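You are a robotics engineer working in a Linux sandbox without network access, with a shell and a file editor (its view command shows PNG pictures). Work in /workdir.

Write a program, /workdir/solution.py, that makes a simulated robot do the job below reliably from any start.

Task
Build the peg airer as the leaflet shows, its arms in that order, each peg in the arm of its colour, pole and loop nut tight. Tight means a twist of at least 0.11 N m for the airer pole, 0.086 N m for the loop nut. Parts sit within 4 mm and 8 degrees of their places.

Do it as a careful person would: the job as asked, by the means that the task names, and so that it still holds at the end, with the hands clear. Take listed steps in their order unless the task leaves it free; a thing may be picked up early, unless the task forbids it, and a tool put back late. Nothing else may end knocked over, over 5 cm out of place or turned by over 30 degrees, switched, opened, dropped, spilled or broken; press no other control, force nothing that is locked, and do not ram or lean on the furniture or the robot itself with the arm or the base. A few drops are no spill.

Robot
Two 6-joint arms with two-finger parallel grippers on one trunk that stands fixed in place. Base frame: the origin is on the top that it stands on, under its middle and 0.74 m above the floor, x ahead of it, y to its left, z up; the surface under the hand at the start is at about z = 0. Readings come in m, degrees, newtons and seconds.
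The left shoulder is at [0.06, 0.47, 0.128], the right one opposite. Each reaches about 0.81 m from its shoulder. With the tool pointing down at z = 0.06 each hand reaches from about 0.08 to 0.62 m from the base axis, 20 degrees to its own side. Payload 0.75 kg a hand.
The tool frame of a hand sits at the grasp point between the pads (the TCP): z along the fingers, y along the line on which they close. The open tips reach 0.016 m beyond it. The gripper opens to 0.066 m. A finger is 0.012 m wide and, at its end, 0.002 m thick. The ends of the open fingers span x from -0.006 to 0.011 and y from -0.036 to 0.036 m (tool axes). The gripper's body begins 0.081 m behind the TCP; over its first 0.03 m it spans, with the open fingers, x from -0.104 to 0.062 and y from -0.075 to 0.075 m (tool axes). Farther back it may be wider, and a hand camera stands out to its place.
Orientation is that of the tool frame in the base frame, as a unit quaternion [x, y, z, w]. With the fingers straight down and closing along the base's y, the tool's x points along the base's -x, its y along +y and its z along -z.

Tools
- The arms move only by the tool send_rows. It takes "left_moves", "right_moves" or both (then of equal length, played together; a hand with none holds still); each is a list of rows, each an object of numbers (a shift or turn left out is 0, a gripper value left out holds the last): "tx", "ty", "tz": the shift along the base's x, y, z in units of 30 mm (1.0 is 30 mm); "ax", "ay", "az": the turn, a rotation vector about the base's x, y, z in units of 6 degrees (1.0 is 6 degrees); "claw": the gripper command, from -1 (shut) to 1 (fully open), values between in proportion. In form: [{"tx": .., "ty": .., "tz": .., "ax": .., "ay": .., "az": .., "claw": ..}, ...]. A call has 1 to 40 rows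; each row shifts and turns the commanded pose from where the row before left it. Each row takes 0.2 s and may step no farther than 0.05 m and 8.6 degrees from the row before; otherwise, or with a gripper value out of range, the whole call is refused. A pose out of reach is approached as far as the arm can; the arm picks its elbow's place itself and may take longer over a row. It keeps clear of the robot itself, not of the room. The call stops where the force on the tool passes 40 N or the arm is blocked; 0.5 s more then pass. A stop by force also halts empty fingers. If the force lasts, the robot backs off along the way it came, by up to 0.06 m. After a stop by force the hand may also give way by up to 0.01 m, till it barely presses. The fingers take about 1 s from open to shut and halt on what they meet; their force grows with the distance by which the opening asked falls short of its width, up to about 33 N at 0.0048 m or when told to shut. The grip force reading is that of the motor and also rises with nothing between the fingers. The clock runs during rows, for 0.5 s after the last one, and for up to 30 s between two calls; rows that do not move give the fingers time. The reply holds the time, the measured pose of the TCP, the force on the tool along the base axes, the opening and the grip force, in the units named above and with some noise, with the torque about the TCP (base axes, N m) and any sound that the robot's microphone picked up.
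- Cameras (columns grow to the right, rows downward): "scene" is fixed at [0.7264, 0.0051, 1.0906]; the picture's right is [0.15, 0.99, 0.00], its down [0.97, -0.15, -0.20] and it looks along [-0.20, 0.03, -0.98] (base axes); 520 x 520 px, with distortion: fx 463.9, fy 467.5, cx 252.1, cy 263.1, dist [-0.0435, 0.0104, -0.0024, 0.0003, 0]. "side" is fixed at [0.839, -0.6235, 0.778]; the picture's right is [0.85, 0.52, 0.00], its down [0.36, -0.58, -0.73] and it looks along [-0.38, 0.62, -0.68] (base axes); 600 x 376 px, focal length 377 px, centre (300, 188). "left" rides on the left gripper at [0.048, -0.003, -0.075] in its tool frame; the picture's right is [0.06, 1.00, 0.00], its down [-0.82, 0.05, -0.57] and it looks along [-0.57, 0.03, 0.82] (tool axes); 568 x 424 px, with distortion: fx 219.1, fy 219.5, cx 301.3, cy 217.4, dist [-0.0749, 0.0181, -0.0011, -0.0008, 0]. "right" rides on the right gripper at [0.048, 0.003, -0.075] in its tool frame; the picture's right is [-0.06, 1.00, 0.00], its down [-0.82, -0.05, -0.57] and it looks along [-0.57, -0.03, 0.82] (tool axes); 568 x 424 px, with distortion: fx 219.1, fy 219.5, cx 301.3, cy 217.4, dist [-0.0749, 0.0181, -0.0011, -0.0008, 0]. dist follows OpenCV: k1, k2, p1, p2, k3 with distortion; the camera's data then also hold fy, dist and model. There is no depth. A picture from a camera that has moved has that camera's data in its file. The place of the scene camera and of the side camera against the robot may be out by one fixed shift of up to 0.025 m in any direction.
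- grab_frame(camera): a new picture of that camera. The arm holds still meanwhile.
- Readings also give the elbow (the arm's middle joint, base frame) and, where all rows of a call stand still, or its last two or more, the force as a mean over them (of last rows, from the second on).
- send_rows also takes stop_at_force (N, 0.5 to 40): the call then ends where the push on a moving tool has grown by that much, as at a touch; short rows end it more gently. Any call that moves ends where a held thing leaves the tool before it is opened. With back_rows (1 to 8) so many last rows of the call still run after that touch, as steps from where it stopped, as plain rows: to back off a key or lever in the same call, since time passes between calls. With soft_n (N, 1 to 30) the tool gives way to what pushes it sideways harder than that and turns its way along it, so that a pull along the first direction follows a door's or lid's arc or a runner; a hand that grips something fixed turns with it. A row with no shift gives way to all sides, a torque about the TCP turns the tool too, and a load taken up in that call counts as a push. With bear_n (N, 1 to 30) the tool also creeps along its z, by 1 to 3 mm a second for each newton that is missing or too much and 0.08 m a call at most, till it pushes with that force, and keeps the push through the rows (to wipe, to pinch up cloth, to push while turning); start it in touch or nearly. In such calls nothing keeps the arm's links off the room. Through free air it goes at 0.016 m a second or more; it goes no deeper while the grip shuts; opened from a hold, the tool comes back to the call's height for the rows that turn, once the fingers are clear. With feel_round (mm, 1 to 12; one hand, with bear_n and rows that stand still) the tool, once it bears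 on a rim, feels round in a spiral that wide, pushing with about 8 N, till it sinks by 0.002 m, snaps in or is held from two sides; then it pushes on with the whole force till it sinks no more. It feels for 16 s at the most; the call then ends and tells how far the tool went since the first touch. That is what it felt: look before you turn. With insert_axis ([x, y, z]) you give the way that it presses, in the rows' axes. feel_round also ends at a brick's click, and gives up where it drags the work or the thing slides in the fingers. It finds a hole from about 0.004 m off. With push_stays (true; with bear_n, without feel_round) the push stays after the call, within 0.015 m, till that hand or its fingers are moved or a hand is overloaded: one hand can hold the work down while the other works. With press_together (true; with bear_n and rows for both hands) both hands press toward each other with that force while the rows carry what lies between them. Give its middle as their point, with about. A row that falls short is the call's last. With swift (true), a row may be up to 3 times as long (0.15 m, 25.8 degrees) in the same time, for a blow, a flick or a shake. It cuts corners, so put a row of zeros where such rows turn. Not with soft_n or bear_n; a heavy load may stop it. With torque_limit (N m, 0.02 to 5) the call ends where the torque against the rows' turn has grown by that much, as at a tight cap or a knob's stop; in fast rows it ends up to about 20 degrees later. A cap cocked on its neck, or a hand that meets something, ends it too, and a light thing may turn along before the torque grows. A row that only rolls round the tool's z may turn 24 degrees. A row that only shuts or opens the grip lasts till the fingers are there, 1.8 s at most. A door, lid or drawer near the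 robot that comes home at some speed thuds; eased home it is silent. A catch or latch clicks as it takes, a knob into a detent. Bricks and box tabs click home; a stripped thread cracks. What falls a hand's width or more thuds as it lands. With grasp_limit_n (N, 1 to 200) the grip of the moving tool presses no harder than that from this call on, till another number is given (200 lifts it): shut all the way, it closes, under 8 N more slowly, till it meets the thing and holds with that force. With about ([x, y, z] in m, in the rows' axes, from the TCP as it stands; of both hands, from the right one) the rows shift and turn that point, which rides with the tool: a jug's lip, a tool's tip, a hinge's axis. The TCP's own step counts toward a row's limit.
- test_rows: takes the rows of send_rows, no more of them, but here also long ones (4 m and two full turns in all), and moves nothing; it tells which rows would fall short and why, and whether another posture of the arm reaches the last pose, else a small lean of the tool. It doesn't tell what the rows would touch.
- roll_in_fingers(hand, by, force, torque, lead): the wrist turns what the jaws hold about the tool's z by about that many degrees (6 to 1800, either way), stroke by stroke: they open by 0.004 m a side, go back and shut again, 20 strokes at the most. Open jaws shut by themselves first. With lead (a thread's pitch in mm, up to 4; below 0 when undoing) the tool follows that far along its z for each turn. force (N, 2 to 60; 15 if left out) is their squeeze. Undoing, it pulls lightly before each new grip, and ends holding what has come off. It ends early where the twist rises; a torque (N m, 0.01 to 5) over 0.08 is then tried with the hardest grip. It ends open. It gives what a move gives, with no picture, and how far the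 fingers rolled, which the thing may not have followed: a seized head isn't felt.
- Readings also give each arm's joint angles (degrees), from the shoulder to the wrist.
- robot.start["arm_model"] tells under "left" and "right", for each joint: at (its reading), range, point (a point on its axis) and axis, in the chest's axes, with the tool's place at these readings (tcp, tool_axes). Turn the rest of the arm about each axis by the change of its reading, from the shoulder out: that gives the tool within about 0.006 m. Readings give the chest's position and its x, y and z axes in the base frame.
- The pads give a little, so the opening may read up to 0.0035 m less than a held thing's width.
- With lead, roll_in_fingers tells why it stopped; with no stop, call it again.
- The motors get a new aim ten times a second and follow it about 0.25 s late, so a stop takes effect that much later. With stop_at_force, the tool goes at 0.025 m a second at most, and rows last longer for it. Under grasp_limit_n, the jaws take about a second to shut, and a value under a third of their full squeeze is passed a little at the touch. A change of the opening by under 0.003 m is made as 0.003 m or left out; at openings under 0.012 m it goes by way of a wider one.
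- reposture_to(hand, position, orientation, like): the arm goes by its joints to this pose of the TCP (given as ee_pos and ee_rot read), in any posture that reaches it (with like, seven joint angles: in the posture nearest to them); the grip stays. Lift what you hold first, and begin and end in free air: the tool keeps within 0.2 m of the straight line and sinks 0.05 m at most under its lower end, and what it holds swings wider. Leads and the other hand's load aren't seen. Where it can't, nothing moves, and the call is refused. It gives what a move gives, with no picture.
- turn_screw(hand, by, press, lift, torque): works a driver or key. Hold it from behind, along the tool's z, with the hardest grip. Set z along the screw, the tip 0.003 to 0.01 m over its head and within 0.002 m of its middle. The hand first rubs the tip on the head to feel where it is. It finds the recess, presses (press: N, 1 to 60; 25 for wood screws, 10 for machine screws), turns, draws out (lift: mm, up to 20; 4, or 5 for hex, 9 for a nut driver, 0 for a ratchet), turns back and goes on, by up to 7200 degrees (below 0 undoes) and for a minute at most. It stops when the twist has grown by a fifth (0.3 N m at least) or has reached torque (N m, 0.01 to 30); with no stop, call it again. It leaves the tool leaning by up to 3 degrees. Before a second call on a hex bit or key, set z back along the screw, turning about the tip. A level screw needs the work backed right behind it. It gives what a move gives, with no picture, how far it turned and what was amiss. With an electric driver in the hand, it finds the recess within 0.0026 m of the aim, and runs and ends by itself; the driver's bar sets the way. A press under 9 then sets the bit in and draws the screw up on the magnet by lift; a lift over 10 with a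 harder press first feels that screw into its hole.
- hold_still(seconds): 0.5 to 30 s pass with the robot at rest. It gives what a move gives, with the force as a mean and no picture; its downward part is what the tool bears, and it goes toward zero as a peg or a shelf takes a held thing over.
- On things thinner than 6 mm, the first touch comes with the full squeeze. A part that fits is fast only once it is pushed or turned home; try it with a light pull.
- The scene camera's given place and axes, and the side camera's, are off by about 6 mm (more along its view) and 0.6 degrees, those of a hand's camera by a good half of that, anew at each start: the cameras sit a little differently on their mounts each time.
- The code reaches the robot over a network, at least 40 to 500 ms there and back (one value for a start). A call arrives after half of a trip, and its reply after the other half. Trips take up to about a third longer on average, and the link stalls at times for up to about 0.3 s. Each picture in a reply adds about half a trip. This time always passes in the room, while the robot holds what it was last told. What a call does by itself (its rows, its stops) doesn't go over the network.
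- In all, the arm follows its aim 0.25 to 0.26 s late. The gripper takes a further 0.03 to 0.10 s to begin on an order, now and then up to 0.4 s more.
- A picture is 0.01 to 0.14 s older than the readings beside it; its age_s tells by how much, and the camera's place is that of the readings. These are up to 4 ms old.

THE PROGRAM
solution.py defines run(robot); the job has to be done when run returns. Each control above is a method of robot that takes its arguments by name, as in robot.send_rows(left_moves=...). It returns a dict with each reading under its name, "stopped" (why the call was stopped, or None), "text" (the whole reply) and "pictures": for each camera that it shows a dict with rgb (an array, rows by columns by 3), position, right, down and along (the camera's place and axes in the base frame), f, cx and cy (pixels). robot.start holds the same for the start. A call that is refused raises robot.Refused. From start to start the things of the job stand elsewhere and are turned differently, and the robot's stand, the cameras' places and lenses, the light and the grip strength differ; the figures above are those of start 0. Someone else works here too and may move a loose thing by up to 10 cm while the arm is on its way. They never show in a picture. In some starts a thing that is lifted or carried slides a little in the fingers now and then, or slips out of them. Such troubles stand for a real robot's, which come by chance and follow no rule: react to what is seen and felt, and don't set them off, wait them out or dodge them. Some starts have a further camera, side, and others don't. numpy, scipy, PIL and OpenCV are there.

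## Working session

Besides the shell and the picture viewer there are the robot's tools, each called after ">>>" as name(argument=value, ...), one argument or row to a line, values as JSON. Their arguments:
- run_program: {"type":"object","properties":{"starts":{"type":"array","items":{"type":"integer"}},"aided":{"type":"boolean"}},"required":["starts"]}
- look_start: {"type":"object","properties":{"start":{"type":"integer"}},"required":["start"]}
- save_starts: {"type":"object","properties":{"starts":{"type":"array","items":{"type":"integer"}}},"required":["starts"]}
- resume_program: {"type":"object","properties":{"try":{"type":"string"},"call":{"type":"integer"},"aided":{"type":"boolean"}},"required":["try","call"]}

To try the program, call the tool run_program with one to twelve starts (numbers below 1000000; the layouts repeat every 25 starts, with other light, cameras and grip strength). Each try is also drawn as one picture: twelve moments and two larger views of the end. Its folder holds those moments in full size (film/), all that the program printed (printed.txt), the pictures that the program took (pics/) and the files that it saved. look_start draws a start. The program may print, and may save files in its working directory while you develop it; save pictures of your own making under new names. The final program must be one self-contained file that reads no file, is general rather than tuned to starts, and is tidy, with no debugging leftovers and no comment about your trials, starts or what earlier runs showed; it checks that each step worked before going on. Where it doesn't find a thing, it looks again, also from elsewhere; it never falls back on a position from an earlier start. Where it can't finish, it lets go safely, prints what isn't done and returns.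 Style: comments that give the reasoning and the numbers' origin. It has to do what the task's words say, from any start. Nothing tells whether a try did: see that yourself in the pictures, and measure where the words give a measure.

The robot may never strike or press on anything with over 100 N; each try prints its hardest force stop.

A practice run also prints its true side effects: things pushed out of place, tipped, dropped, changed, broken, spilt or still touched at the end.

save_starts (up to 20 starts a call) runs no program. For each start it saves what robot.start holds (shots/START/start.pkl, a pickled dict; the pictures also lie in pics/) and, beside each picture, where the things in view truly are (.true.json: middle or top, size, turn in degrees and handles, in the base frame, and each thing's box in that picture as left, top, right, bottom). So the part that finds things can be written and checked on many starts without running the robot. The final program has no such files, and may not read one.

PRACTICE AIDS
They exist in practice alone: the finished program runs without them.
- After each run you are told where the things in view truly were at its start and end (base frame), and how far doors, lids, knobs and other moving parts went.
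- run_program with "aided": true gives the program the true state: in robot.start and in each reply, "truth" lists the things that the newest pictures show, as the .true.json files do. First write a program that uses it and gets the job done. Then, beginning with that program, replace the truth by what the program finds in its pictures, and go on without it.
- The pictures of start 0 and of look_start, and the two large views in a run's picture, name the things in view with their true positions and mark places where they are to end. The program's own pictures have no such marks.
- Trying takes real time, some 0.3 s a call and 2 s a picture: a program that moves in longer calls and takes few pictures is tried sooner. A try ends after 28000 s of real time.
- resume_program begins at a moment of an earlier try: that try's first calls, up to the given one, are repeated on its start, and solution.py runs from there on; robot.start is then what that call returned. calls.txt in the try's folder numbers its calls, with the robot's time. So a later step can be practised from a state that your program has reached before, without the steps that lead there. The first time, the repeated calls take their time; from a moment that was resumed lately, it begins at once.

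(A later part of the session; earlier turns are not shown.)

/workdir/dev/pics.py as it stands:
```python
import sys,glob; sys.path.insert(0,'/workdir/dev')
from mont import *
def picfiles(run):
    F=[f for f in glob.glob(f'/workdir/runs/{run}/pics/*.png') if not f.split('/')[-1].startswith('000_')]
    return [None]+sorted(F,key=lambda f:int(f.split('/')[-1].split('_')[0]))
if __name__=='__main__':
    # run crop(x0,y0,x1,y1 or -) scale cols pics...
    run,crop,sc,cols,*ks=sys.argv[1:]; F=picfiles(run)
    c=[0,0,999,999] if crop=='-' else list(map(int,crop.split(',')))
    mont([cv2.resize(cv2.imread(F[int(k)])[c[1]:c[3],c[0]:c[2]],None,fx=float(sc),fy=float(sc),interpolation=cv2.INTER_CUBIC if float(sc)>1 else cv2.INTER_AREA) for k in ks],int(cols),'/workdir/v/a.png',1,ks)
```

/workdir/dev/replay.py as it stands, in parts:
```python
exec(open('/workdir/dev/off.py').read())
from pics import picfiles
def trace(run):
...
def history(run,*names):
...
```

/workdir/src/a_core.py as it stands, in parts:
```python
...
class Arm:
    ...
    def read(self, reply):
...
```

```bash
cd /workdir && awk '/ press /{f=1} f' runs/035_start133/log.txt | grep -v "settle\|votes\|stroke" | cut -c1-150 | head -110
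```

```text
1290 c778 p114 press blue peg red peg [3.6 3. 3.6 inf] [35, 45]
1296 c780 p115 refit airer [0.64] 31 [-0.94 -0.03 0. 0. 0. 0.47] | err [0.0, -1.0, -0.1] tilt 0/0
1296 c780 p115 refit red peg [0.74] 34 [ 0. -0.7 0.6 -0.7 -1. -0. ] | err [1.8, -2.1, -2.0] tilt 1/1
1307 c789 p115 seat 4 [-825.1, -829.2] [0.4, -0.3, -829.9, 0.0] floor -834.99
1314 c792 p116 refit airer [0.58] 119 [ 0.8 -1.3 0. 0. 0. -2.2] | err [0.6, -2.2, -0.1] tilt 0/0
1314 c792 p116 refit blue peg [0.27] 54 [-0.9 -0.7 0.4 -4.5 -1. 0. ] | err [1.9, -2.5, -3.6] tilt 0/5
1314 c792 p116 TROUBLE the blue peg is not where it was
1319 c795 p116 SEARCH slate foot | err [-0.9, -1.4, 0.0] tilt 0/0
1348 c805 p120 refit airer [0.78] 1020 [ 0.84 0.56 0. 0. 0. -0.53] | err [-0.1, -1.4, 0.0] tilt 0/0
1348 c805 p120 refit red arm [0.88] 153 [-0.8 -0.4 -0.7 -1.7 0.4 0.2] | err [0.5, -1.5, -0.1] tilt 2/0
1348 c805 p120 refit yellow arm [0.73] 153 [ 0.16 0.67 0.12 -0.76 -0.49 -0.92] | err [0.9, 0.1, -0.1] tilt 1/0
1348 c805 p120 refit green arm [0.82] 137 [-0.72 0.16 -0.25 -0.99 0.71 -0.19] | err [-0.5, -0.2, -0.9] tilt 1/0
1348 c805 p120 refit blue arm [0.83] 168 [ 0.1 0.1 -0.5 -1.5 0.3 0.9] | err [0.0, -0.6, 0.1] tilt 2/0
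1348 c805 p120 refit pink arm [0.74] 115 [ 0.4 0.11 -0.11 -0.17 -0.38 -0.29] | err [-0.2, -1.2, 0.0] tilt 0/0
1348 c805 p120 refit red peg [0.8] 106 [ 0.5 -1.1 1.9 -1.7 -0.7 0. ] | err [0.2, -0.5, 0.3] tilt 2/2
1348 c805 p120 refit yellow peg [0.69] 93 [ 2. -0.6 2.7 0.7 1.1 0.1] | err [-0.5, -0.1, -0.8] tilt 1/1
1348 c805 p120 refit green peg [0.46] 66 [-0.4 1.2 -1.7 -0.4 1.9 0.1] | err [-0.0, -1.8, -2.3] tilt 2/4
1348 c805 p120 refit blue peg [0.66] 143 [-0.1 0. 1.9 -0.3 0.3 -0. ] | err [0.5, 1.2, -1.6] tilt 0/5
1348 c805 p120 refit pink peg [0.88] 61 [-0.6 -0.8 2.4 -1.1 0.4 -0. ] | err [-0.6, -1.0, -0.1] tilt 1/1
1348 c805 p120 press red peg green peg [3.1 3.3 3.1 inf] [55, 25]
1357 c807 p121 refit airer [0.74] 366 [ 0.2 -0.5 0. 0. 0. 1.9] | err [0.0, -1.9, 0.0] tilt 0/0
1357 c807 p121 refit green peg [0.75] 47 [-2.3 -3.1 -0.4 -0.8 3.3 0. ] | err [0.6, -0.9, -0.9] tilt 3/4
1366 c814 p121 seat 5 [-827.6, -831.5, -833.1] [0.2, 0.2, -833.1, 0.0] floor -835.94
1373 c817 p122 refit airer [0.7] 66 [-0.5 2.1 0. 0. 0. -4.5] | err [-1.2, 0.3, 0.0] tilt 0/0
1373 c817 p122 refit red peg [0.35] 35 [-2.1 -1.2 -1.6 -0.1 1.5 0. ] | err [2.8, 5.2, -4.1] tilt 2/2
1382 c824 p122 seat 2 [-829.9] [-0.5, 1.4, -830.1, 0.0] floor -837.09
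1385 c826 p122 bear right 4 [ 0.4 -0.9 -3.6] [-4.2, -4.3, 4.5]
1387 c827 p122 bear left 4 [-0.13 -0.29 -0.32] [-0.5, -0.5, 9.7]
1387 c827 p122 proud [10.7 7.4] [7. 7.1]
1387 c829 p124 true (0.129, 6) (0.132, 0) (0.128, 3) (0.131, 1) 0
1390 c830 p124 bear right 8 [ 0.8 0.2 -9.7] [-0.6, -1.2, 8.0]
1392 c831 p124 bear left 8 [-0.8 0.6 -2.3] [0.1, -1.3, 10.9]
1392 c831 p124 proud [7. 7.1] [1. 5.1]
1392 c833 p126 true (0.126, 15) (0.132, 0) (0.126, 1) (0.131, 1) 0
1395 c834 p126 bear right 12 [ 1.1 -0.7 -12.8] [8.2, 9.0, 17.4]
1398 c835 p126 bear left 12 [-1.6 0.6 -7.3] [0.1, 0.4, 15.5]
1398 c835 p126 proud [1. 5.1] [-2.1 0.2]
1398 c837 p128 true (0.125, 15) (0.131, 1) (0.122, 3) (0.131, 0) 0
1400 c838 p128 bear right 16 [ 1. -1.3 -13.8] [4.5, 4.0, 20.7]
1402 c839 p128 bear left 16 [-1.3 0.4 -8.2] [-2.7, 3.3, 21.8]
1402 c839 p128 proud [-2.1 0.2] [-3.1 -0.8]
1402 c841 p130 true (0.124, 14) (0.131, 1) (0.121, 1) (0.131, 1) 0
1412 c849 p132 true (0.126, 13) (0.132, 0) (0.122, 0) (0.132, 0) 0
1412 c849 p132 press pink peg yellow peg [inf 1.9 inf 2.2] [25, 25]
1424 c853 p133 refit airer [0.46] 136 [ 0.3 -2. 0. 0. 0. 1.8] | err [-1.2, -1.7, 0.0] tilt 0/0
1424 c853 p133 refit yellow peg [0.8] 50 [ 0.38 -0.3 0.29 0.75 -0.66 -0. ] | err [2.6, -1.2, -3.2] tilt 1/1
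1435 c861 p133 seat 2 [-828.5] [0.2, -0.4, -828.8, 0.0] floor -835.21
1443 c865 p134 refit airer [0.75] 351 [-0.47 0.37 0. 0. 0. 0.13] | err [-1.4, -1.3, 0.0] tilt 0/0
1443 c865 p134 refit pink peg [0.46] 52 [ 1.3 -1.1 0.6 -0.7 -0.6 0. ] | err [-0.1, 1.3, -1.9] tilt 1/1
1455 c874 p134 seat 3 [-826.4, -829.7] [0.5, -0.6, -829.7, 0.0] floor -834.87
1458 c876 p134 bear right 4 [-0.22 -0.11 -0.71] [-4.3, -5.8, 2.9]
1460 c877 p134 bear left 4 [ 0.1 -0.1 -1.2] [-0.5, 1.8, 6.8]
1460 c877 p134 proud [10.7 11.6] [ 9.9 10.4]
1460 c879 p136 true (0.131, 0) (0.132, 0) (0.132, 2) (0.131, 1) 0
1463 c880 p136 bear right 8 [ 0. 0.6 -3.2] [-2.4, -2.4, 8.6]
1465 c881 p136 bear left 8 [ 0.1 0.2 -1.5] [-1.4, 0.9, 9.1]
1465 c881 p136 proud [ 9.9 10.4] [ 7.4 10.1]
1465 c883 p138 true (0.129, 0) (0.132, 0) (0.131, 2) (0.131, 1) 0
1468 c884 p138 bear right 12 [ -0.2 -0.8 -10.9] [1.0, -0.6, 12.1]
1470 c885 p138 bear left 12 [-2.1 1.2 -6.3] [0.9, 1.5, 12.2]
1470 c885 p138 proud [ 7.4 10.1] [-0.3 5.3]
1470 c887 p140 true (0.121, 3) (0.131, 1) (0.127, 2) (0.131, 0) 0
1473 c888 p140 bear right 16 [ 0.2 -0.6 -12.1] [-5.1, -5.0, 16.1]
1475 c889 p140 bear left 16 [ -1.5 1.4 -11. ] [-5.5, 5.2, 14.1]
1475 c889 p140 proud [-0.3 5.3] [-1.5 0.6]
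1475 c891 p142 true (0.12, 1) (0.131, 1) (0.122, 7) (0.131, 1) 0
1478 c892 p142 bear right 20 [ 0.8 -0.8 -12.4] [-8.1, -9.5, 16.9]
1480 c893 p142 bear left 20 [ -1.3 1. -12.6] [-12.3, 9.0, 16.8]
1480 c893 p142 proud [-1.5 0.6] [-1.7 -1. ]
1480 c895 p144 true (0.12, 1) (0.131, 1) (0.12, 1) (0.131, 1) 0
1483 c896 p144 bear right 24 [ 0. -0.5 -12.4] [-3.1, -5.0, 24.6]
1485 c897 p144 bear left 24 [ -0.6 0.5 -13.1] [-0.3, 2.5, 28.3]
1485 c897 p144 proud [-1.7 -1. ] [-1.7 -1.5]
1485 c899 p146 true (0.12, 1) (0.131, 1) (0.12, 1) (0.131, 1) 0
1494 c907 p148 true (0.122, 0) (0.132, 0) (0.122, 0) (0.132, 0) 0
1494 c907 p148 press blue peg yellow peg [5.1 inf 6.3 6.5] [35, 25]
1504 c911 p149 refit airer [0.52] 117 [-0.8 0.7 0. 0. 0. -1.1] | err [-4.0, -0.4, 0.0] tilt 0/0
1504 c911 p149 refit yellow peg [0.72] 48 [-1.2 -0.5 0.4 0.5 0.7 0. ] | err [-0.3, -0.8, -0.1] tilt 1/0
1511 c917 p149 seat 4 [-835.5, -839.5] [0.4, -0.1, -839.9, 0.0] floor -843.09
1520 c921 p150 refit airer [0.62] 145 [ 0.5 0. 0. 0. 0. -4.1] | err [-0.4, -0.8, 0.0] tilt 0/0
1520 c921 p150 refit blue peg [0.27] 50 [ 0. -0.6 0. -1.5 -0.4 0. ] | err [2.2, -10.5, -3.5] tilt 0/3
1520 c921 p150 TROUBLE the blue peg is not where it was
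1525 c924 p150 SEARCH slate foot | err [-1.8, -2.6, 0.0] tilt 0/0
1553 c934 p154 refit airer [0.72] 1004 [ 1.4 1.3 0. 0. 0. -1.1] | err [-1.3, -1.6, 0.0] tilt 0/0
1553 c934 p154 refit red arm [0.81] 143 [-0.4 0.2 -0.9 -1.3 0.4 -2.3] | err [-0.2, -2.0, -0.6] tilt 1/0
1553 c934 p154 refit yellow arm [0.76] 150 [ 0.6 1.3 0.3 -0.8 -0.6 -0.5] | err [1.4, 1.0, 0.1] tilt 1/0
1553 c934 p154 refit green arm [0.81] 137 [-0.6 0.3 -0.5 -1.1 0.8 0.1] | err [-1.1, -0.2, -1.3] tilt 1/0
1553 c934 p154 refit blue arm [0.82] 175 [ 0.2 0.2 -0.7 -1.9 0.2 0.7] | err [-0.3, -0.7, -0.1] tilt 2/0
1553 c934 p154 refit pink arm [0.64] 113 [ 0.44 -0.15 0.03 0.05 0.05 0.04] | err [-0.8, -1.8, -0.0] tilt 0/0
1553 c934 p154 refit red peg [0.41] 112 [-0.3 -0.7 2.5 1.1 -0.6 -0. ] | err [4.6, 5.7, -2.0] tilt 1/12
1553 c934 p154 refit yellow peg [0.57] 90 [ 2.4 -0.5 -0.3 0.2 1.8 -0.1] | err [-1.4, 0.1, -0.8] tilt 2/0
1553 c934 p154 refit green peg [0.64] 72 [ 1.8 1. -3.1 -1.1 0.4 -0. ] | err [-1.6, -2.6, -3.6] tilt 1/0
1553 c934 p154 refit blue peg [0.73] 140 [-0.3 0.6 1.4 -1.8 0.9 0. ] | err [-0.1, -1.3, -2.1] tilt 2/3
1553 c934 p154 refit pink peg [0.91] 73 [-0.1 -0.1 -0.4 -1.1 -0.1 -0. ] | err [-0.3, -1.5, -0.9] tilt 1/0
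1553 c934 p154 press blue peg yellow peg [5.4 inf 6.4 6.5] [35, 25]
1561 c936 p155 refit airer [0.61] 100 [-1.7 1.1 0. 0. 0. -1.4] | err [-5.2, -0.2, 0.0] tilt 0/0
1561 c936 p155 refit yellow peg [0.68] 51 [-0.67 -0.74 0.41 0.01 0.38 0. ] | err [-0.4, -0.1, -0.1] tilt 0/0
1571 c944 p155 seat 4 [-838.2, -839.8] [0.1, 0.5, -840.2, 0.0] floor -843.09
1579 c947 p156 refit airer [0.63] 127 [ 2.5 -0.3 0. 0. 0. 2.1] | err [0.5, -0.9, 0.0] tilt 0/0
1579 c947 p156 refit blue peg [0.61] 52 [ 1.5 1.7 -0.7 -1.2 -3.8 -0. ] | err [-2.1, 2.1, -4.2] tilt 4/3
1586 c952 p156 seat 2 [-828.7] [-0.5, 0.8, -829.0, 0.0] floor -836.25
1589 c954 p156 bear right 4 [-1.1 0.8 -1.9] [0.7, 0.2, 9.0]
1591 c955 p156 bear left 4 [ 0.51 -0.26 -0.45] [-0.3, -0.9, 8.5]
1591 c955 p156 proud [11.2 0.3] [ 9.3 -0.1]
1591 c957 p158 true (0.131, 4) (0.131, 1) (0.121, 0) (0.131, 0) 0
1594 c958 p158 bear right 8 [-2. 0.6 -5.3] [-4.8, -6.0, 7.5]
1596 c959 p158 bear left 8 [ 0.61 -0.13 -0.9 ] [0.1, 0.3, 11.9]
1596 c959 p158 proud [ 9.3 -0.1] [ 5.9 -0.6]
1596 c961 p160 true (0.128, 6) (0.131, 1) (0.121, 1) (0.131, 1) 0
1599 c962 p160 bear right 12 [ -1.8 1.1 -10.7] [5.3, 10.5, 18.8]
```

```bash
cd /workdir && sed -i 's/^from pics import picfiles/from pics import picfiles/' dev/replay.py; L=runs/035_start126/log.txt; grep -B6 -A8 -m1 "missed the white hub" $L | cut -c1-150; echo ....; awk '/mount white nut/{f=1} f' $L | grep -v "refit [a-z]* arm\|votes" | cut -c1-170 | head -48; python3 -c "
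exec(open('/workdir/dev/replay.py').read())
history('035_start126','nut','hub')"
```

```text
544 c257 p46 SEARCH white hub
574 c273 p52 STOP stopped in row 10 (left hand): the arm was blocked (upper arm on something outside); the commanded pose is now the measured one  | e
588 c278 p54 direct white hub 3.63 10 (0.008, False) 0 False
598 c280 p55 refit white hub [0.96] 111 [-0.43 0.21 -0.1 0.04 0. 0.39] | err [0.3, -0.4, -1.2] tilt 0/0
612 c289 p55 settle 7 [0.1 2.1 0.3]
614 c290 p55 grip white hub 0.0
614 c290 p55 TROUBLE the fingers missed the white hub
619 c293 p55 mount white hub
619 c293 p55 direct white hub 3.63 10 (0.008, False) 0 False
631 c296 p56 refit white hub [0.06] 113 [ 1.8 5.4 -0. 0. -0. 1.6] | err [-6.7, 34.6, -1.2] tilt 0/0
631 c296 p56 SEARCH white hub | err [0.5, -0.8, -1.1] tilt 0/0
664 c306 p60 direct white hub 3.51 10 (0.008, False) 0 False
675 c308 p61 refit white hub [0.96] 113 [-0.06 -0.24 0.02 0. 0.03 0. ] | err [0.5, -1.0, -1.0] tilt 0/0
685 c314 p61 settle 4 [-0.94 0.61 -0.11]
686 c315 p61 grip white hub 20.5
....
1188 c592 p100 mount white nut
1188 c592 p100 direct white nut 5.37 10 (0.008, False) 0 False
1196 c594 p101 refit white nut [0.92] 55 [ 3. -13.9 0.1 -0. 0. 0.3] | err [-0.5, -1.0, 0.4] tilt 0/0
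1196 c594 p101 direct white nut 5.39 -10 (0.008, False) 0 False
1207 c596 p102 refit white nut [0.9] 47 [-0.1 0.04 0.02 0. 0.02 -0.15] | err [-0.6, -1.0, 0.4] tilt 0/0
1212 c598 p102 settle 0 [ 0.4 -0.4 -1.5]
1213 c599 p102 grip white nut 23.7
1229 c604 p103 refit white nut [0.39, 0.4, 0.35] 36 [-1.6 0.2 4.1 0.3 -0.2 -0. ] | err [-0.8, -1.4, -4.4] tilt 1/1
1229 c604 p103 refit slate disc [0.7] 28 [ 0.16 -0.25 0.01 -0. 0. 0. ] | err [-0.3, -1.0, -1.1] tilt 0/0
1232 c606 p104 refit white nut [0.34, 0.36, 0.41] 39 [-2.5 0.2 9.7 -0.1 0.1 -0.1] | err [-1.5, -1.1, -14.6] tilt 1/1
1232 c606 p104 refit slate disc [0.68] 61 [ 0.09 -0.14 0.01 0. 0. 0. ] | err [-0.4, -0.9, -1.1] tilt 0/0
1235 c608 p104 settle 1 [ 0.3 0.3 -2.3]
1243 c615 p104 seat 7 [1.0, -1.3, -6.9, -11.4] [0.0, 0.3, -11.4, 0.0] floor -6.0
1244 c617 p105 refit white nut [0.32, 0.52, 0.4] 31 [-0.8 0.2 4.8 -0.1 1.9 -0.1] | err [-2.4, -1.3, -19.6] tilt 1/2
1244 c617 p105 height -4.5
1246 c618 p105 SOUND thud
1251 c622 p106 refit airer [0.62] 390 [-0.1 0. 0. 0. 0. -2.3] | err [-1.2, -1.4, 1.9] tilt 0/3
1251 c622 p106 refit white nut [0.0] 48 [ 0.01 0.02 -0.01 -0.02 0. -0.02] | err [-79.2, -40.8, 180.9] tilt 0/105
1251 c622 p106 SEARCH white nut
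1272 c630 p110 refit white nut [0.11] 202 [ 0.6 -5.6 2.7 -0.1 0.3 0.9] | err [-79.2, -40.8, 180.9] tilt 0/105
1312 c640 p114 refit white nut [0.12] 251 [-4.2 -3.1 3.3 -0. -0.7 0.6] | err [-79.2, -40.8, 180.9] tilt 0/105
1348 c649 p118 refit white nut [0.11] 264 [-4.1 -3.2 3.2 -0. -0.5 0.5] | err [-79.2, -40.8, 180.9] tilt 0/105
1373 c658 p122 refit white nut [0.1] 464 [ 2.9 -6.2 0.7 0.7 0.2 -1.4] | err [-79.2, -40.8, 180.9] tilt 0/105
1411 c668 p126 refit white nut [0.1] 464 [ 2.9 -6.2 0.7 0.7 0.2 -1.4] | err [-79.2, -40.8, 180.9] tilt 0/105
1448 c677 p130 refit white nut [0.1] 464 [ 2.9 -6.2 0.7 0.7 0.2 -1.4] | err [-79.2, -40.8, 180.9] tilt 0/105
1448 c677 p130 TROUBLE the white nut is nowhere to be seen
1463 c680 p131 refit airer [0.62] 352 [0.4 0.1 0. 0. 0. 2.1] | err [-0.7, -1.4, 1.9] tilt 0/3
1463 c680 p131 refit white nut [0.11] 52 [ 0.2 1.2 0. -0. 0. -4.1] | err [-79.3, -40.7, 180.9] tilt 0/105
1463 c680 p131 TROUBLE the white nut is not where it was
1463 c680 p131 SEARCH slate foot | err [-1.3, -2.5, 0.0] tilt 0/0
1482 c688 p135 refit airer [0.65] 1474 [0.3 2.3 0. 0. 0. 0.3] | err [-1.0, -0.8, 2.0] tilt 0/3
1482 c688 p135 refit white nut [0.1] 205 [ 0.7 -1.9 4.4 0.7 0.4 -0.2] | err [-79.3, -42.5, 181.0] tilt 0/105
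1482 c688 p135 SEARCH white nut
1505 c696 p139 refit white nut [0.1] 199 [ 0.9 -3.9 2.1 -0.2 0.3 1.3] | err [-79.3, -42.5, 181.0] tilt 0/105
1545 c706 p143 refit white nut [0.14] 250 [-4.7 -0.8 2.7 -0.3 -1. 0.5] | err [-79.3, -42.5, 181.0] tilt 0/105 | err [-317.8, 99.2, 7.1] tilt 90/105
1545 c706 p143 TROUBLE the white nut is not in its place
1545 c706 p143 mount white nut
1545 c706 p143 TROUBLE the white nut cannot be picked up
1545 c706 p143 mount white nut
1545 c706 p143 SEARCH white nut | err [-307.4, 99.7, 6.5] tilt 91/105
1614 c723 p151 TROUBLE the white nut cannot be picked up
1614 c723 p151 mount white nut
1614 c723 p151 SEARCH white nut | err [83.6, -436.3, -3.4] tilt 111/105
1738 c758 p167 TROUBLE the white nut cannot be picked up
p None 1 c 6 airer hub [0.54, 0.257, 0.023] 95.0 0
p None 1 c 6 loop nut [0.611, 0.384, 0.029] 95.0 0
p 55 56 c 296 airer hub [0.547, 0.223, 0.023] 100.0 0
p 55 56 c 296 loop nut [0.614, 0.373, 0.029] 96.0 0
p 61 62 c 319 airer hub [0.426, 0.092, 0.208] 60.0 0
p 62 63 c 321 airer hub [0.427, 0.09, 0.197] 62.0 0
p 63 64 c 344 airer hub [0.427, 0.091, 0.129] 60.0 2
p 102 103 c 604 loop nut [0.426, 0.093, 0.211] 176.0 1
p 103 104 c 606 loop nut [0.429, 0.089, 0.211] 176.0 1
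p 104 105 c 617 loop nut [0.43, 0.091, 0.2] 176.0 2
p 105 106 c 622 loop nut [0.505, 0.131, 0.01] -138.0 105
```

```bash
cd /workdir && L=runs/035_start128/log.txt; grep -B9 -A1 -m1 "pink arm did not" $L | cut -c1-190; echo ....; grep -B16 -m1 "yellow peg is not in" $L | grep -v "refit [a-z]* arm" | cut -c1-170; echo ...;  grep -B5 -A9 -m1 "held up" $L | cut -c1-170; python3 -c "
exec(open('/workdir/dev/replay.py').read())
history('035_start128','yellow swivel','pink swivel')"
```

```text
813 c472 p73 grip pink arm 10.8
826 c477 p74 refit pink arm [0.73, 0.77, 0.78] 61 [-2.4 -0.3 7.6 0.1 -4.4 -0.2] | err [0.3, -0.4, -3.4] tilt 4/1
826 c477 p74 refit white hub [0.82] 44 [-0.3 -1.3 -0. -0. -0. -0.5] | err [0.3, -1.0, -0.6] tilt 0/1
828 c479 p75 refit pink arm [0.84, 0.77, 0.69] 59 [ 0.34 -0.06 -0.63 0.07 0.41 0.03] | err [0.4, 0.1, -2.1] tilt 0/4
828 c479 p75 refit white hub [0.78] 91 [-0.41 -0.98 -0.02 -0. 0. -0.49] | err [0.2, -0.7, -0.6] tilt 0/1
833 c483 p75 settle 4 [-0.3 -0.9 -1.6]
861 c509 p75 seat 26 [-1.3, -4.6, -7.8, -7.9, -7.9, -8.0, -7.9, -8.0, -7.8, -7.9, -7.8, -7.9, -8.1] [-2.4, -2.8, -7.9, 6.0] floor -17.0
862 c511 p76 refit pink arm [0.81, 0.74, 0.62] 59 [ 0.12 -0.08 -0.49 0.07 0.47 0.02] | err [-0.3, -0.1, -2.4] tilt 1/4
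862 c511 p76 height 11.3
862 c511 p76 TROUBLE the pink arm did not go in
865 c513 p76 mount pink arm
....
1234 c759 p101 refit yellow peg [0.31, 0.31, -0.04] 52 [-0.3 0. 1.4 0. -5. -0. ] | err [-9.9, 10.9, 3.1] tilt 1/14
1236 c760 p101 settle 0 [0.3 0.1 1.5]
1256 c778 p101 seat 18 [5.5, 4.0, 3.6, 3.1, 2.8, 2.3, 2.5, 2.8, 2.3] [1.9, -1.5, 2.3, 4.0] floor -6.5
1257 c780 p102 refit yellow peg [0.32, 0.31, -0.04] 48 [ 0.7 0.1 1.6 -0.1 -4.4 0. ] | err [-6.5, 6.5, 4.3] tilt 0/4
1257 c780 p102 height 16.92
1259 c781 p102 SOUND thud
1264 c785 p103 votes -2 23.13 22.75
1264 c785 p103 refit airer [0.59] 157 [-1.9 -0.8 0. 0. 0. 3.5] | err [-0.2, -2.5, -0.1] tilt 0/0
1264 c785 p103 refit red peg [0.31] 37 [ 1.5 0.6 0.8 -0.8 2.4 0. ] | err [-1.1, -5.9, -2.8] tilt 3/1
1264 c785 p103 refit yellow peg [0.05] 38 [-0.06 0.14 -0.3 -0.31 -0.13 -0. ] | err [23.4, -11.0, 119.4] tilt 0/82
1264 c785 p103 SEARCH yellow peg
1297 c795 p107 refit yellow peg [0.24] 142 [-6.3 3. 0. -2. -2.9 -0.1] | err [23.4, -11.0, 119.4] tilt 0/82 | err [-0.6, -1.2, 0.2] tilt 86/82
1297 c795 p107 TROUBLE the yellow peg is not in its place
...
1503 c907 p124 direct pink peg 5.47 48 (0.008, False) 0 False
1510 c909 p125 refit pink peg [0.07] 23 [-1. -0.7 0. -0. 0. 0. ] | err [19.9, 17.3, 4.7] tilt 3/0
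1510 c909 p125 SEARCH pink peg | err [-0.2, -1.2, -3.8] tilt 0/0
1541 c918 p129 via pink peg [429.1 402.4 9.6] 1.0 10.99 -8 0.03 0 False
1577 c920 p130 refit pink peg [0.88] 36 [ 1.5 1.1 0. 0. -0. -0. ] | err [1.3, -0.1, -3.8] tilt 0/0
1590 c930 p130 TROUBLE the left hand is held up
1595 c933 p130 mount pink peg
1595 c933 p130 direct pink peg 7.87 56 (0.008, False) 0 True
1614 c936 p131 refit pink peg [0.72] 20 [-5. -0.9 0.1 -0. 0. -0. ] | err [-2.7, -4.1, -3.7] tilt 0/0
1614 c936 p131 via pink peg [429.1 402.4 9.6] 1.0 9.76 0 0.03 0 False
1632 c938 p132 refit pink peg [0.71] 46 [ 3.7 3.1 0. 0. 0. -0. ] | err [1.0, -1.0, -3.7] tilt 0/0
1632 c938 p132 via pink peg [429.1 402.4 9.6] 1.0 11.06 -8 0.03 0 False
1664 c940 p133 refit pink peg [0.88] 36 [-0.34 -0.05 0.03 0. -0. 0. ] | err [0.7, -1.0, -3.6] tilt 0/0
1677 c950 p133 TROUBLE the left hand is held up
1682 c953 p133 mount pink peg
p None 1 c 6 yellow swivel peg [0.485, 0.191, 0.038] 2.0 0
p None 1 c 6 pink swivel peg [0.443, 0.146, 0.038] -97.0 0
p 25 26 c 65 yellow swivel peg [0.433, 0.401, 0.136] -59.0 1
p 26 27 c 68 yellow swivel peg [0.431, 0.404, 0.073] -59.0 0
p 27 28 c 75 yellow swivel peg [0.428, 0.404, 0.055] -59.0 3
p 28 29 c 81 yellow swivel peg [0.429, 0.404, 0.048] -61.0 0
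p 29 30 c 91 pink swivel peg [0.432, 0.275, 0.133] -50.0 0
p 30 31 c 94 pink swivel peg [0.427, 0.272, 0.075] -50.0 0
p 31 32 c 106 pink swivel peg [0.426, 0.275, 0.054] -50.0 4
p 32 33 c 112 pink swivel peg [0.427, 0.274, 0.048] -48.0 0
p 99 100 c 756 yellow swivel peg [0.519, 0.162, 0.2] -131.0 13
p 99 100 c 756 pink swivel peg [0.409, 0.266, 0.048] -42.0 0
p 100 101 c 759 yellow swivel peg [0.518, 0.159, 0.142] -132.0 14
p 101 102 c 780 yellow swivel peg [0.515, 0.162, 0.132] -130.0 4
p 102 103 c 785 yellow swivel peg [0.486, 0.177, 0.01] -108.0 82
p 108 109 c 807 yellow swivel peg [0.604, 0.37, 0.036] 26.0 43
p 109 110 c 818 yellow swivel peg [0.603, 0.361, 0.014] 5.0 83
p 109 110 c 818 pink swivel peg [0.407, 0.256, 0.048] -46.0 0
p 110 111 c 826 yellow swivel peg [0.505, 0.173, 0.209] -127.0 2
p 111 112 c 829 yellow swivel peg [0.49, 0.184, 0.145] -123.0 2
p 112 113 c 839 yellow swivel peg [0.491, 0.183, 0.129] -122.0 1
p 113 114 c 844 yellow swivel peg [0.491, 0.183, 0.132] -123.0 1
p 130 131 c 936 pink swivel peg [0.406, 0.259, 0.048] -46.0 0
p 136 137 c 1007 pink swivel peg [0.402, 0.269, 0.048] -47.0 0
```

```bash
cd /workdir && L=runs/035_start145/log.txt; grep -B4 -A3 -m1 "missed the white nut" $L | cut -c1-170; echo ....; awk '/ press /{f=1} f' $L | grep -B2 -E " press |TROUBLE|true" | grep -v "bear\|^--\|votes" | awk '!/refit/ || /airer/ || ($7 !~ /arm/ && NF<=30)' | cut -c1-140 | head -60
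```

```text
959 c605 p92 stroke 23.0 [ 0. -0.1 -2. ] [-0.01, 0.02, 0.04, 0.05] 637.64
966 c611 p92 settle 4 [ 1.1 -0.3 -1.3]
973 c616 p92 stroke 23.0 [ 0.1 -0.6 -1.5] [0.03, 0.01, 0.01, 0.06] 817.64
982 c623 p92 settle 5 [ 0.4 -1.3 -2.1]
987 c624 p92 TROUBLE the fingers missed the white nut
994 c630 p93 votes -4 40.0 29.62
994 c630 p93 refit airer [0.65] 348 [-2. 3.5 0. 0. 0. 0.5] | err [-0.4, -1.2, 1.9] tilt 0/2
994 c630 p93 refit white nut [0.9] 45 [-0.3 4.5 -0.1 -0. -0. 5. ] | err [-0.4, -0.2, 1.9] tilt 0/0
....
1578 c972 p139 press red peg green peg [1.9 inf 1.9 inf] [25, 25]
1600 c986 p141 refit airer [0.72] 297 [0.7 2.1 0. 0. 0. 1.2] | err [0.7, -0.1, -0.1] tilt 0/0
1600 c986 p141 refit red peg [0.27] 46 [ 2.1 -1.1 0.6 1. -2.4 -0. ] | err [-3.1, -1.6, -2.6] tilt 0/2
1600 c986 p141 TROUBLE the red peg is not where it was
1625 c999 p145 refit blue peg [0.59] 142 [ 0.5 1. 1.9 -1.6 1.3 -0. ] | err [0.4, -2.3, -0.6] tilt 2/3
1625 c999 p145 refit pink peg [0.69] 106 [-2. 2.3 0.6 -0.7 0.4 0.1] | err [-1.0, -3.1, -2.9] tilt 1/1
1625 c999 p145 press red peg green peg [1.9 inf 1.9 inf] [25, 25]
1664 c1021 p147 proud [10.6 11.8] [ 8.5 10.6]
1664 c1023 p149 true (0.13, 1) (0.132, 0) (0.132, 4) (0.131, 0) 0
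1669 c1025 p149 proud [ 8.5 10.6] [ 4.7 10.1]
1669 c1027 p151 true (0.126, 1) (0.131, 1) (0.131, 5) (0.132, 0) 0
1673 c1029 p151 proud [ 4.7 10.1] [-0.6 4. ]
1673 c1031 p153 true (0.12, 1) (0.131, 1) (0.126, 11) (0.132, 0) 0
1678 c1033 p153 proud [-0.6 4. ] [-1.5 2.5]
1678 c1035 p155 true (0.12, 1) (0.131, 1) (0.125, 11) (0.132, 0) 0
1682 c1037 p155 proud [-1.5 2.5] [-1.5 1.5]
1682 c1039 p157 true (0.12, 1) (0.131, 1) (0.124, 10) (0.131, 1) 0
1687 c1041 p157 proud [-1.5 1.5] [-1.6 0.4]
1687 c1043 p159 true (0.119, 1) (0.131, 1) (0.122, 8) (0.131, 1) 0
1695 c1051 p161 true (0.122, 0) (0.132, 0) (0.122, 0) (0.132, 0) 0
1695 c1051 p161 press pink peg yellow peg [3.9 2.4 3.9 3.9] [25, 45]
1720 c1064 p163 refit airer [0.71] 247 [-0.6 1.5 0. 0. 0. -0.9] | err [-0.8, -1.0, 0.0] tilt 0/0
1720 c1064 p163 refit pink peg [0.27] 46 [-1.1 -0.6 0.3 -2.9 2.3 -0. ] | err [1.7, -4.5, -4.5] tilt 0/1
1720 c1064 p163 TROUBLE the pink peg is not where it was
1746 c1077 p167 refit blue peg [0.6] 139 [ 0.4 0.8 1.9 -1.2 1.3 -0. ] | err [0.2, -1.6, -0.6] tilt 2/3
1746 c1077 p167 refit pink peg [0.68] 105 [-2.1 2. 1. -0.6 0.9 0.1] | err [-0.8, -3.2, -2.5] tilt 1/1
1746 c1077 p167 press pink peg yellow peg [3.8 2.4 3.8 3.9] [25, 45]
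1775 c1092 p169 refit airer [0.7] 256 [-0.3 1. 0. 0. 0. -1. ] | err [-0.8, -1.0, 0.0] tilt 0/0
1775 c1092 p169 refit pink peg [0.31] 46 [-0.7 -0.8 0.2 -2.8 2.5 -0. ] | err [1.6, -4.3, -4.5] tilt 0/1
1775 c1092 p169 TROUBLE the pink peg is not where it was
1802 c1105 p173 refit blue peg [0.62] 137 [ 0.3 0.8 1.6 -1.2 1.2 -0. ] | err [0.0, -2.3, -0.9] tilt 2/3
1802 c1105 p173 refit pink peg [0.69] 112 [-2.1 2.1 1.3 -0.4 0.6 0.1] | err [-1.1, -3.0, -2.2] tilt 1/1
1802 c1105 p173 press pink peg yellow peg [3.8 2.4 3.8 3.9] [25, 45]
1830 c1119 p175 refit airer [0.7] 250 [-0.3 0.8 0. 0. 0. -1.1] | err [-0.6, -0.6, 0.0] tilt 0/0
1830 c1119 p175 refit pink peg [0.32] 45 [-0.7 -0.8 0.3 -2.8 2.3 0. ] | err [1.9, -3.8, -4.5] tilt 0/1
1830 c1119 p175 TROUBLE the pink peg is not where it was
1856 c1132 p179 refit blue peg [0.6] 139 [ 0.4 0.8 2.1 -1.1 1.3 -0. ] | err [0.3, -1.6, -0.4] tilt 2/3
1856 c1132 p179 refit pink peg [0.66] 107 [-1.8 2. 1.4 -0.6 0.5 0. ] | err [-1.8, -3.1, -2.1] tilt 1/1
1856 c1132 p179 press pink peg yellow peg [3.8 2.4 3.8 3.9] [25, 45]
1881 c1143 p181 refit airer [0.71] 250 [-0.7 0.9 0. 0. 0. -2.8] | err [-1.0, -0.9, 0.0] tilt 0/0
1881 c1143 p181 refit pink peg [0.19] 64 [ 1.8 -1.4 -0.1 0.3 -0.2 0. ] | err [4.1, -8.1, -4.5] tilt 0/1
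1881 c1143 p181 TROUBLE the pink peg is not where it was
1907 c1156 p185 refit blue peg [0.61] 140 [ 0.3 0.8 1.9 -1.1 1.3 -0. ] | err [0.3, -1.4, -0.6] tilt 2/3
1907 c1156 p185 refit pink peg [0.65] 108 [-1.9 2.1 1.3 -0.5 0.5 -0. ] | err [-1.6, -3.0, -2.2] tilt 1/1
1907 c1156 p185 press pink peg yellow peg [3.8 2.4 3.8 3.9] [25, 45]
1918 c1158 p186 refit airer [0.6] 72 [ 0.9 -0.9 0. 0. 0. -2. ] | err [0.3, -2.9, 0.0] tilt 0/0
1918 c1158 p186 refit yellow peg [0.31] 53 [ 1.2 -2.4 0.3 0.7 -4.5 -0. ] | err [0.7, 5.7, -2.5] tilt 0/1
1918 c1158 p186 TROUBLE the yellow peg is not where it was
1932 c1166 p190 refit blue peg [0.61] 140 [ 0.4 0.8 2. -1. 1.3 -0. ] | err [0.3, -1.5, -0.5] tilt 2/3
1932 c1166 p190 refit pink peg [0.62] 103 [-1.9 1.8 0.9 -0.5 0.3 0.1] | err [-1.9, -3.4, -2.6] tilt 1/1
1932 c1166 p190 press pink peg yellow peg [3.8 2.4 3.8 3.9] [25, 45]
1942 c1168 p191 refit airer [0.53] 76 [ 0.7 -0.9 0. 0. 0. -1.8] | err [0.1, -3.1, 0.0] tilt 0/0
1942 c1168 p191 refit yellow peg [0.29] 54 [ 1.1 -1.3 0.4 -0.2 -4.5 -0. ] | err [0.6, 5.6, -2.5] tilt 0/1
1942 c1168 p191 TROUBLE the yellow peg is not where it was
```

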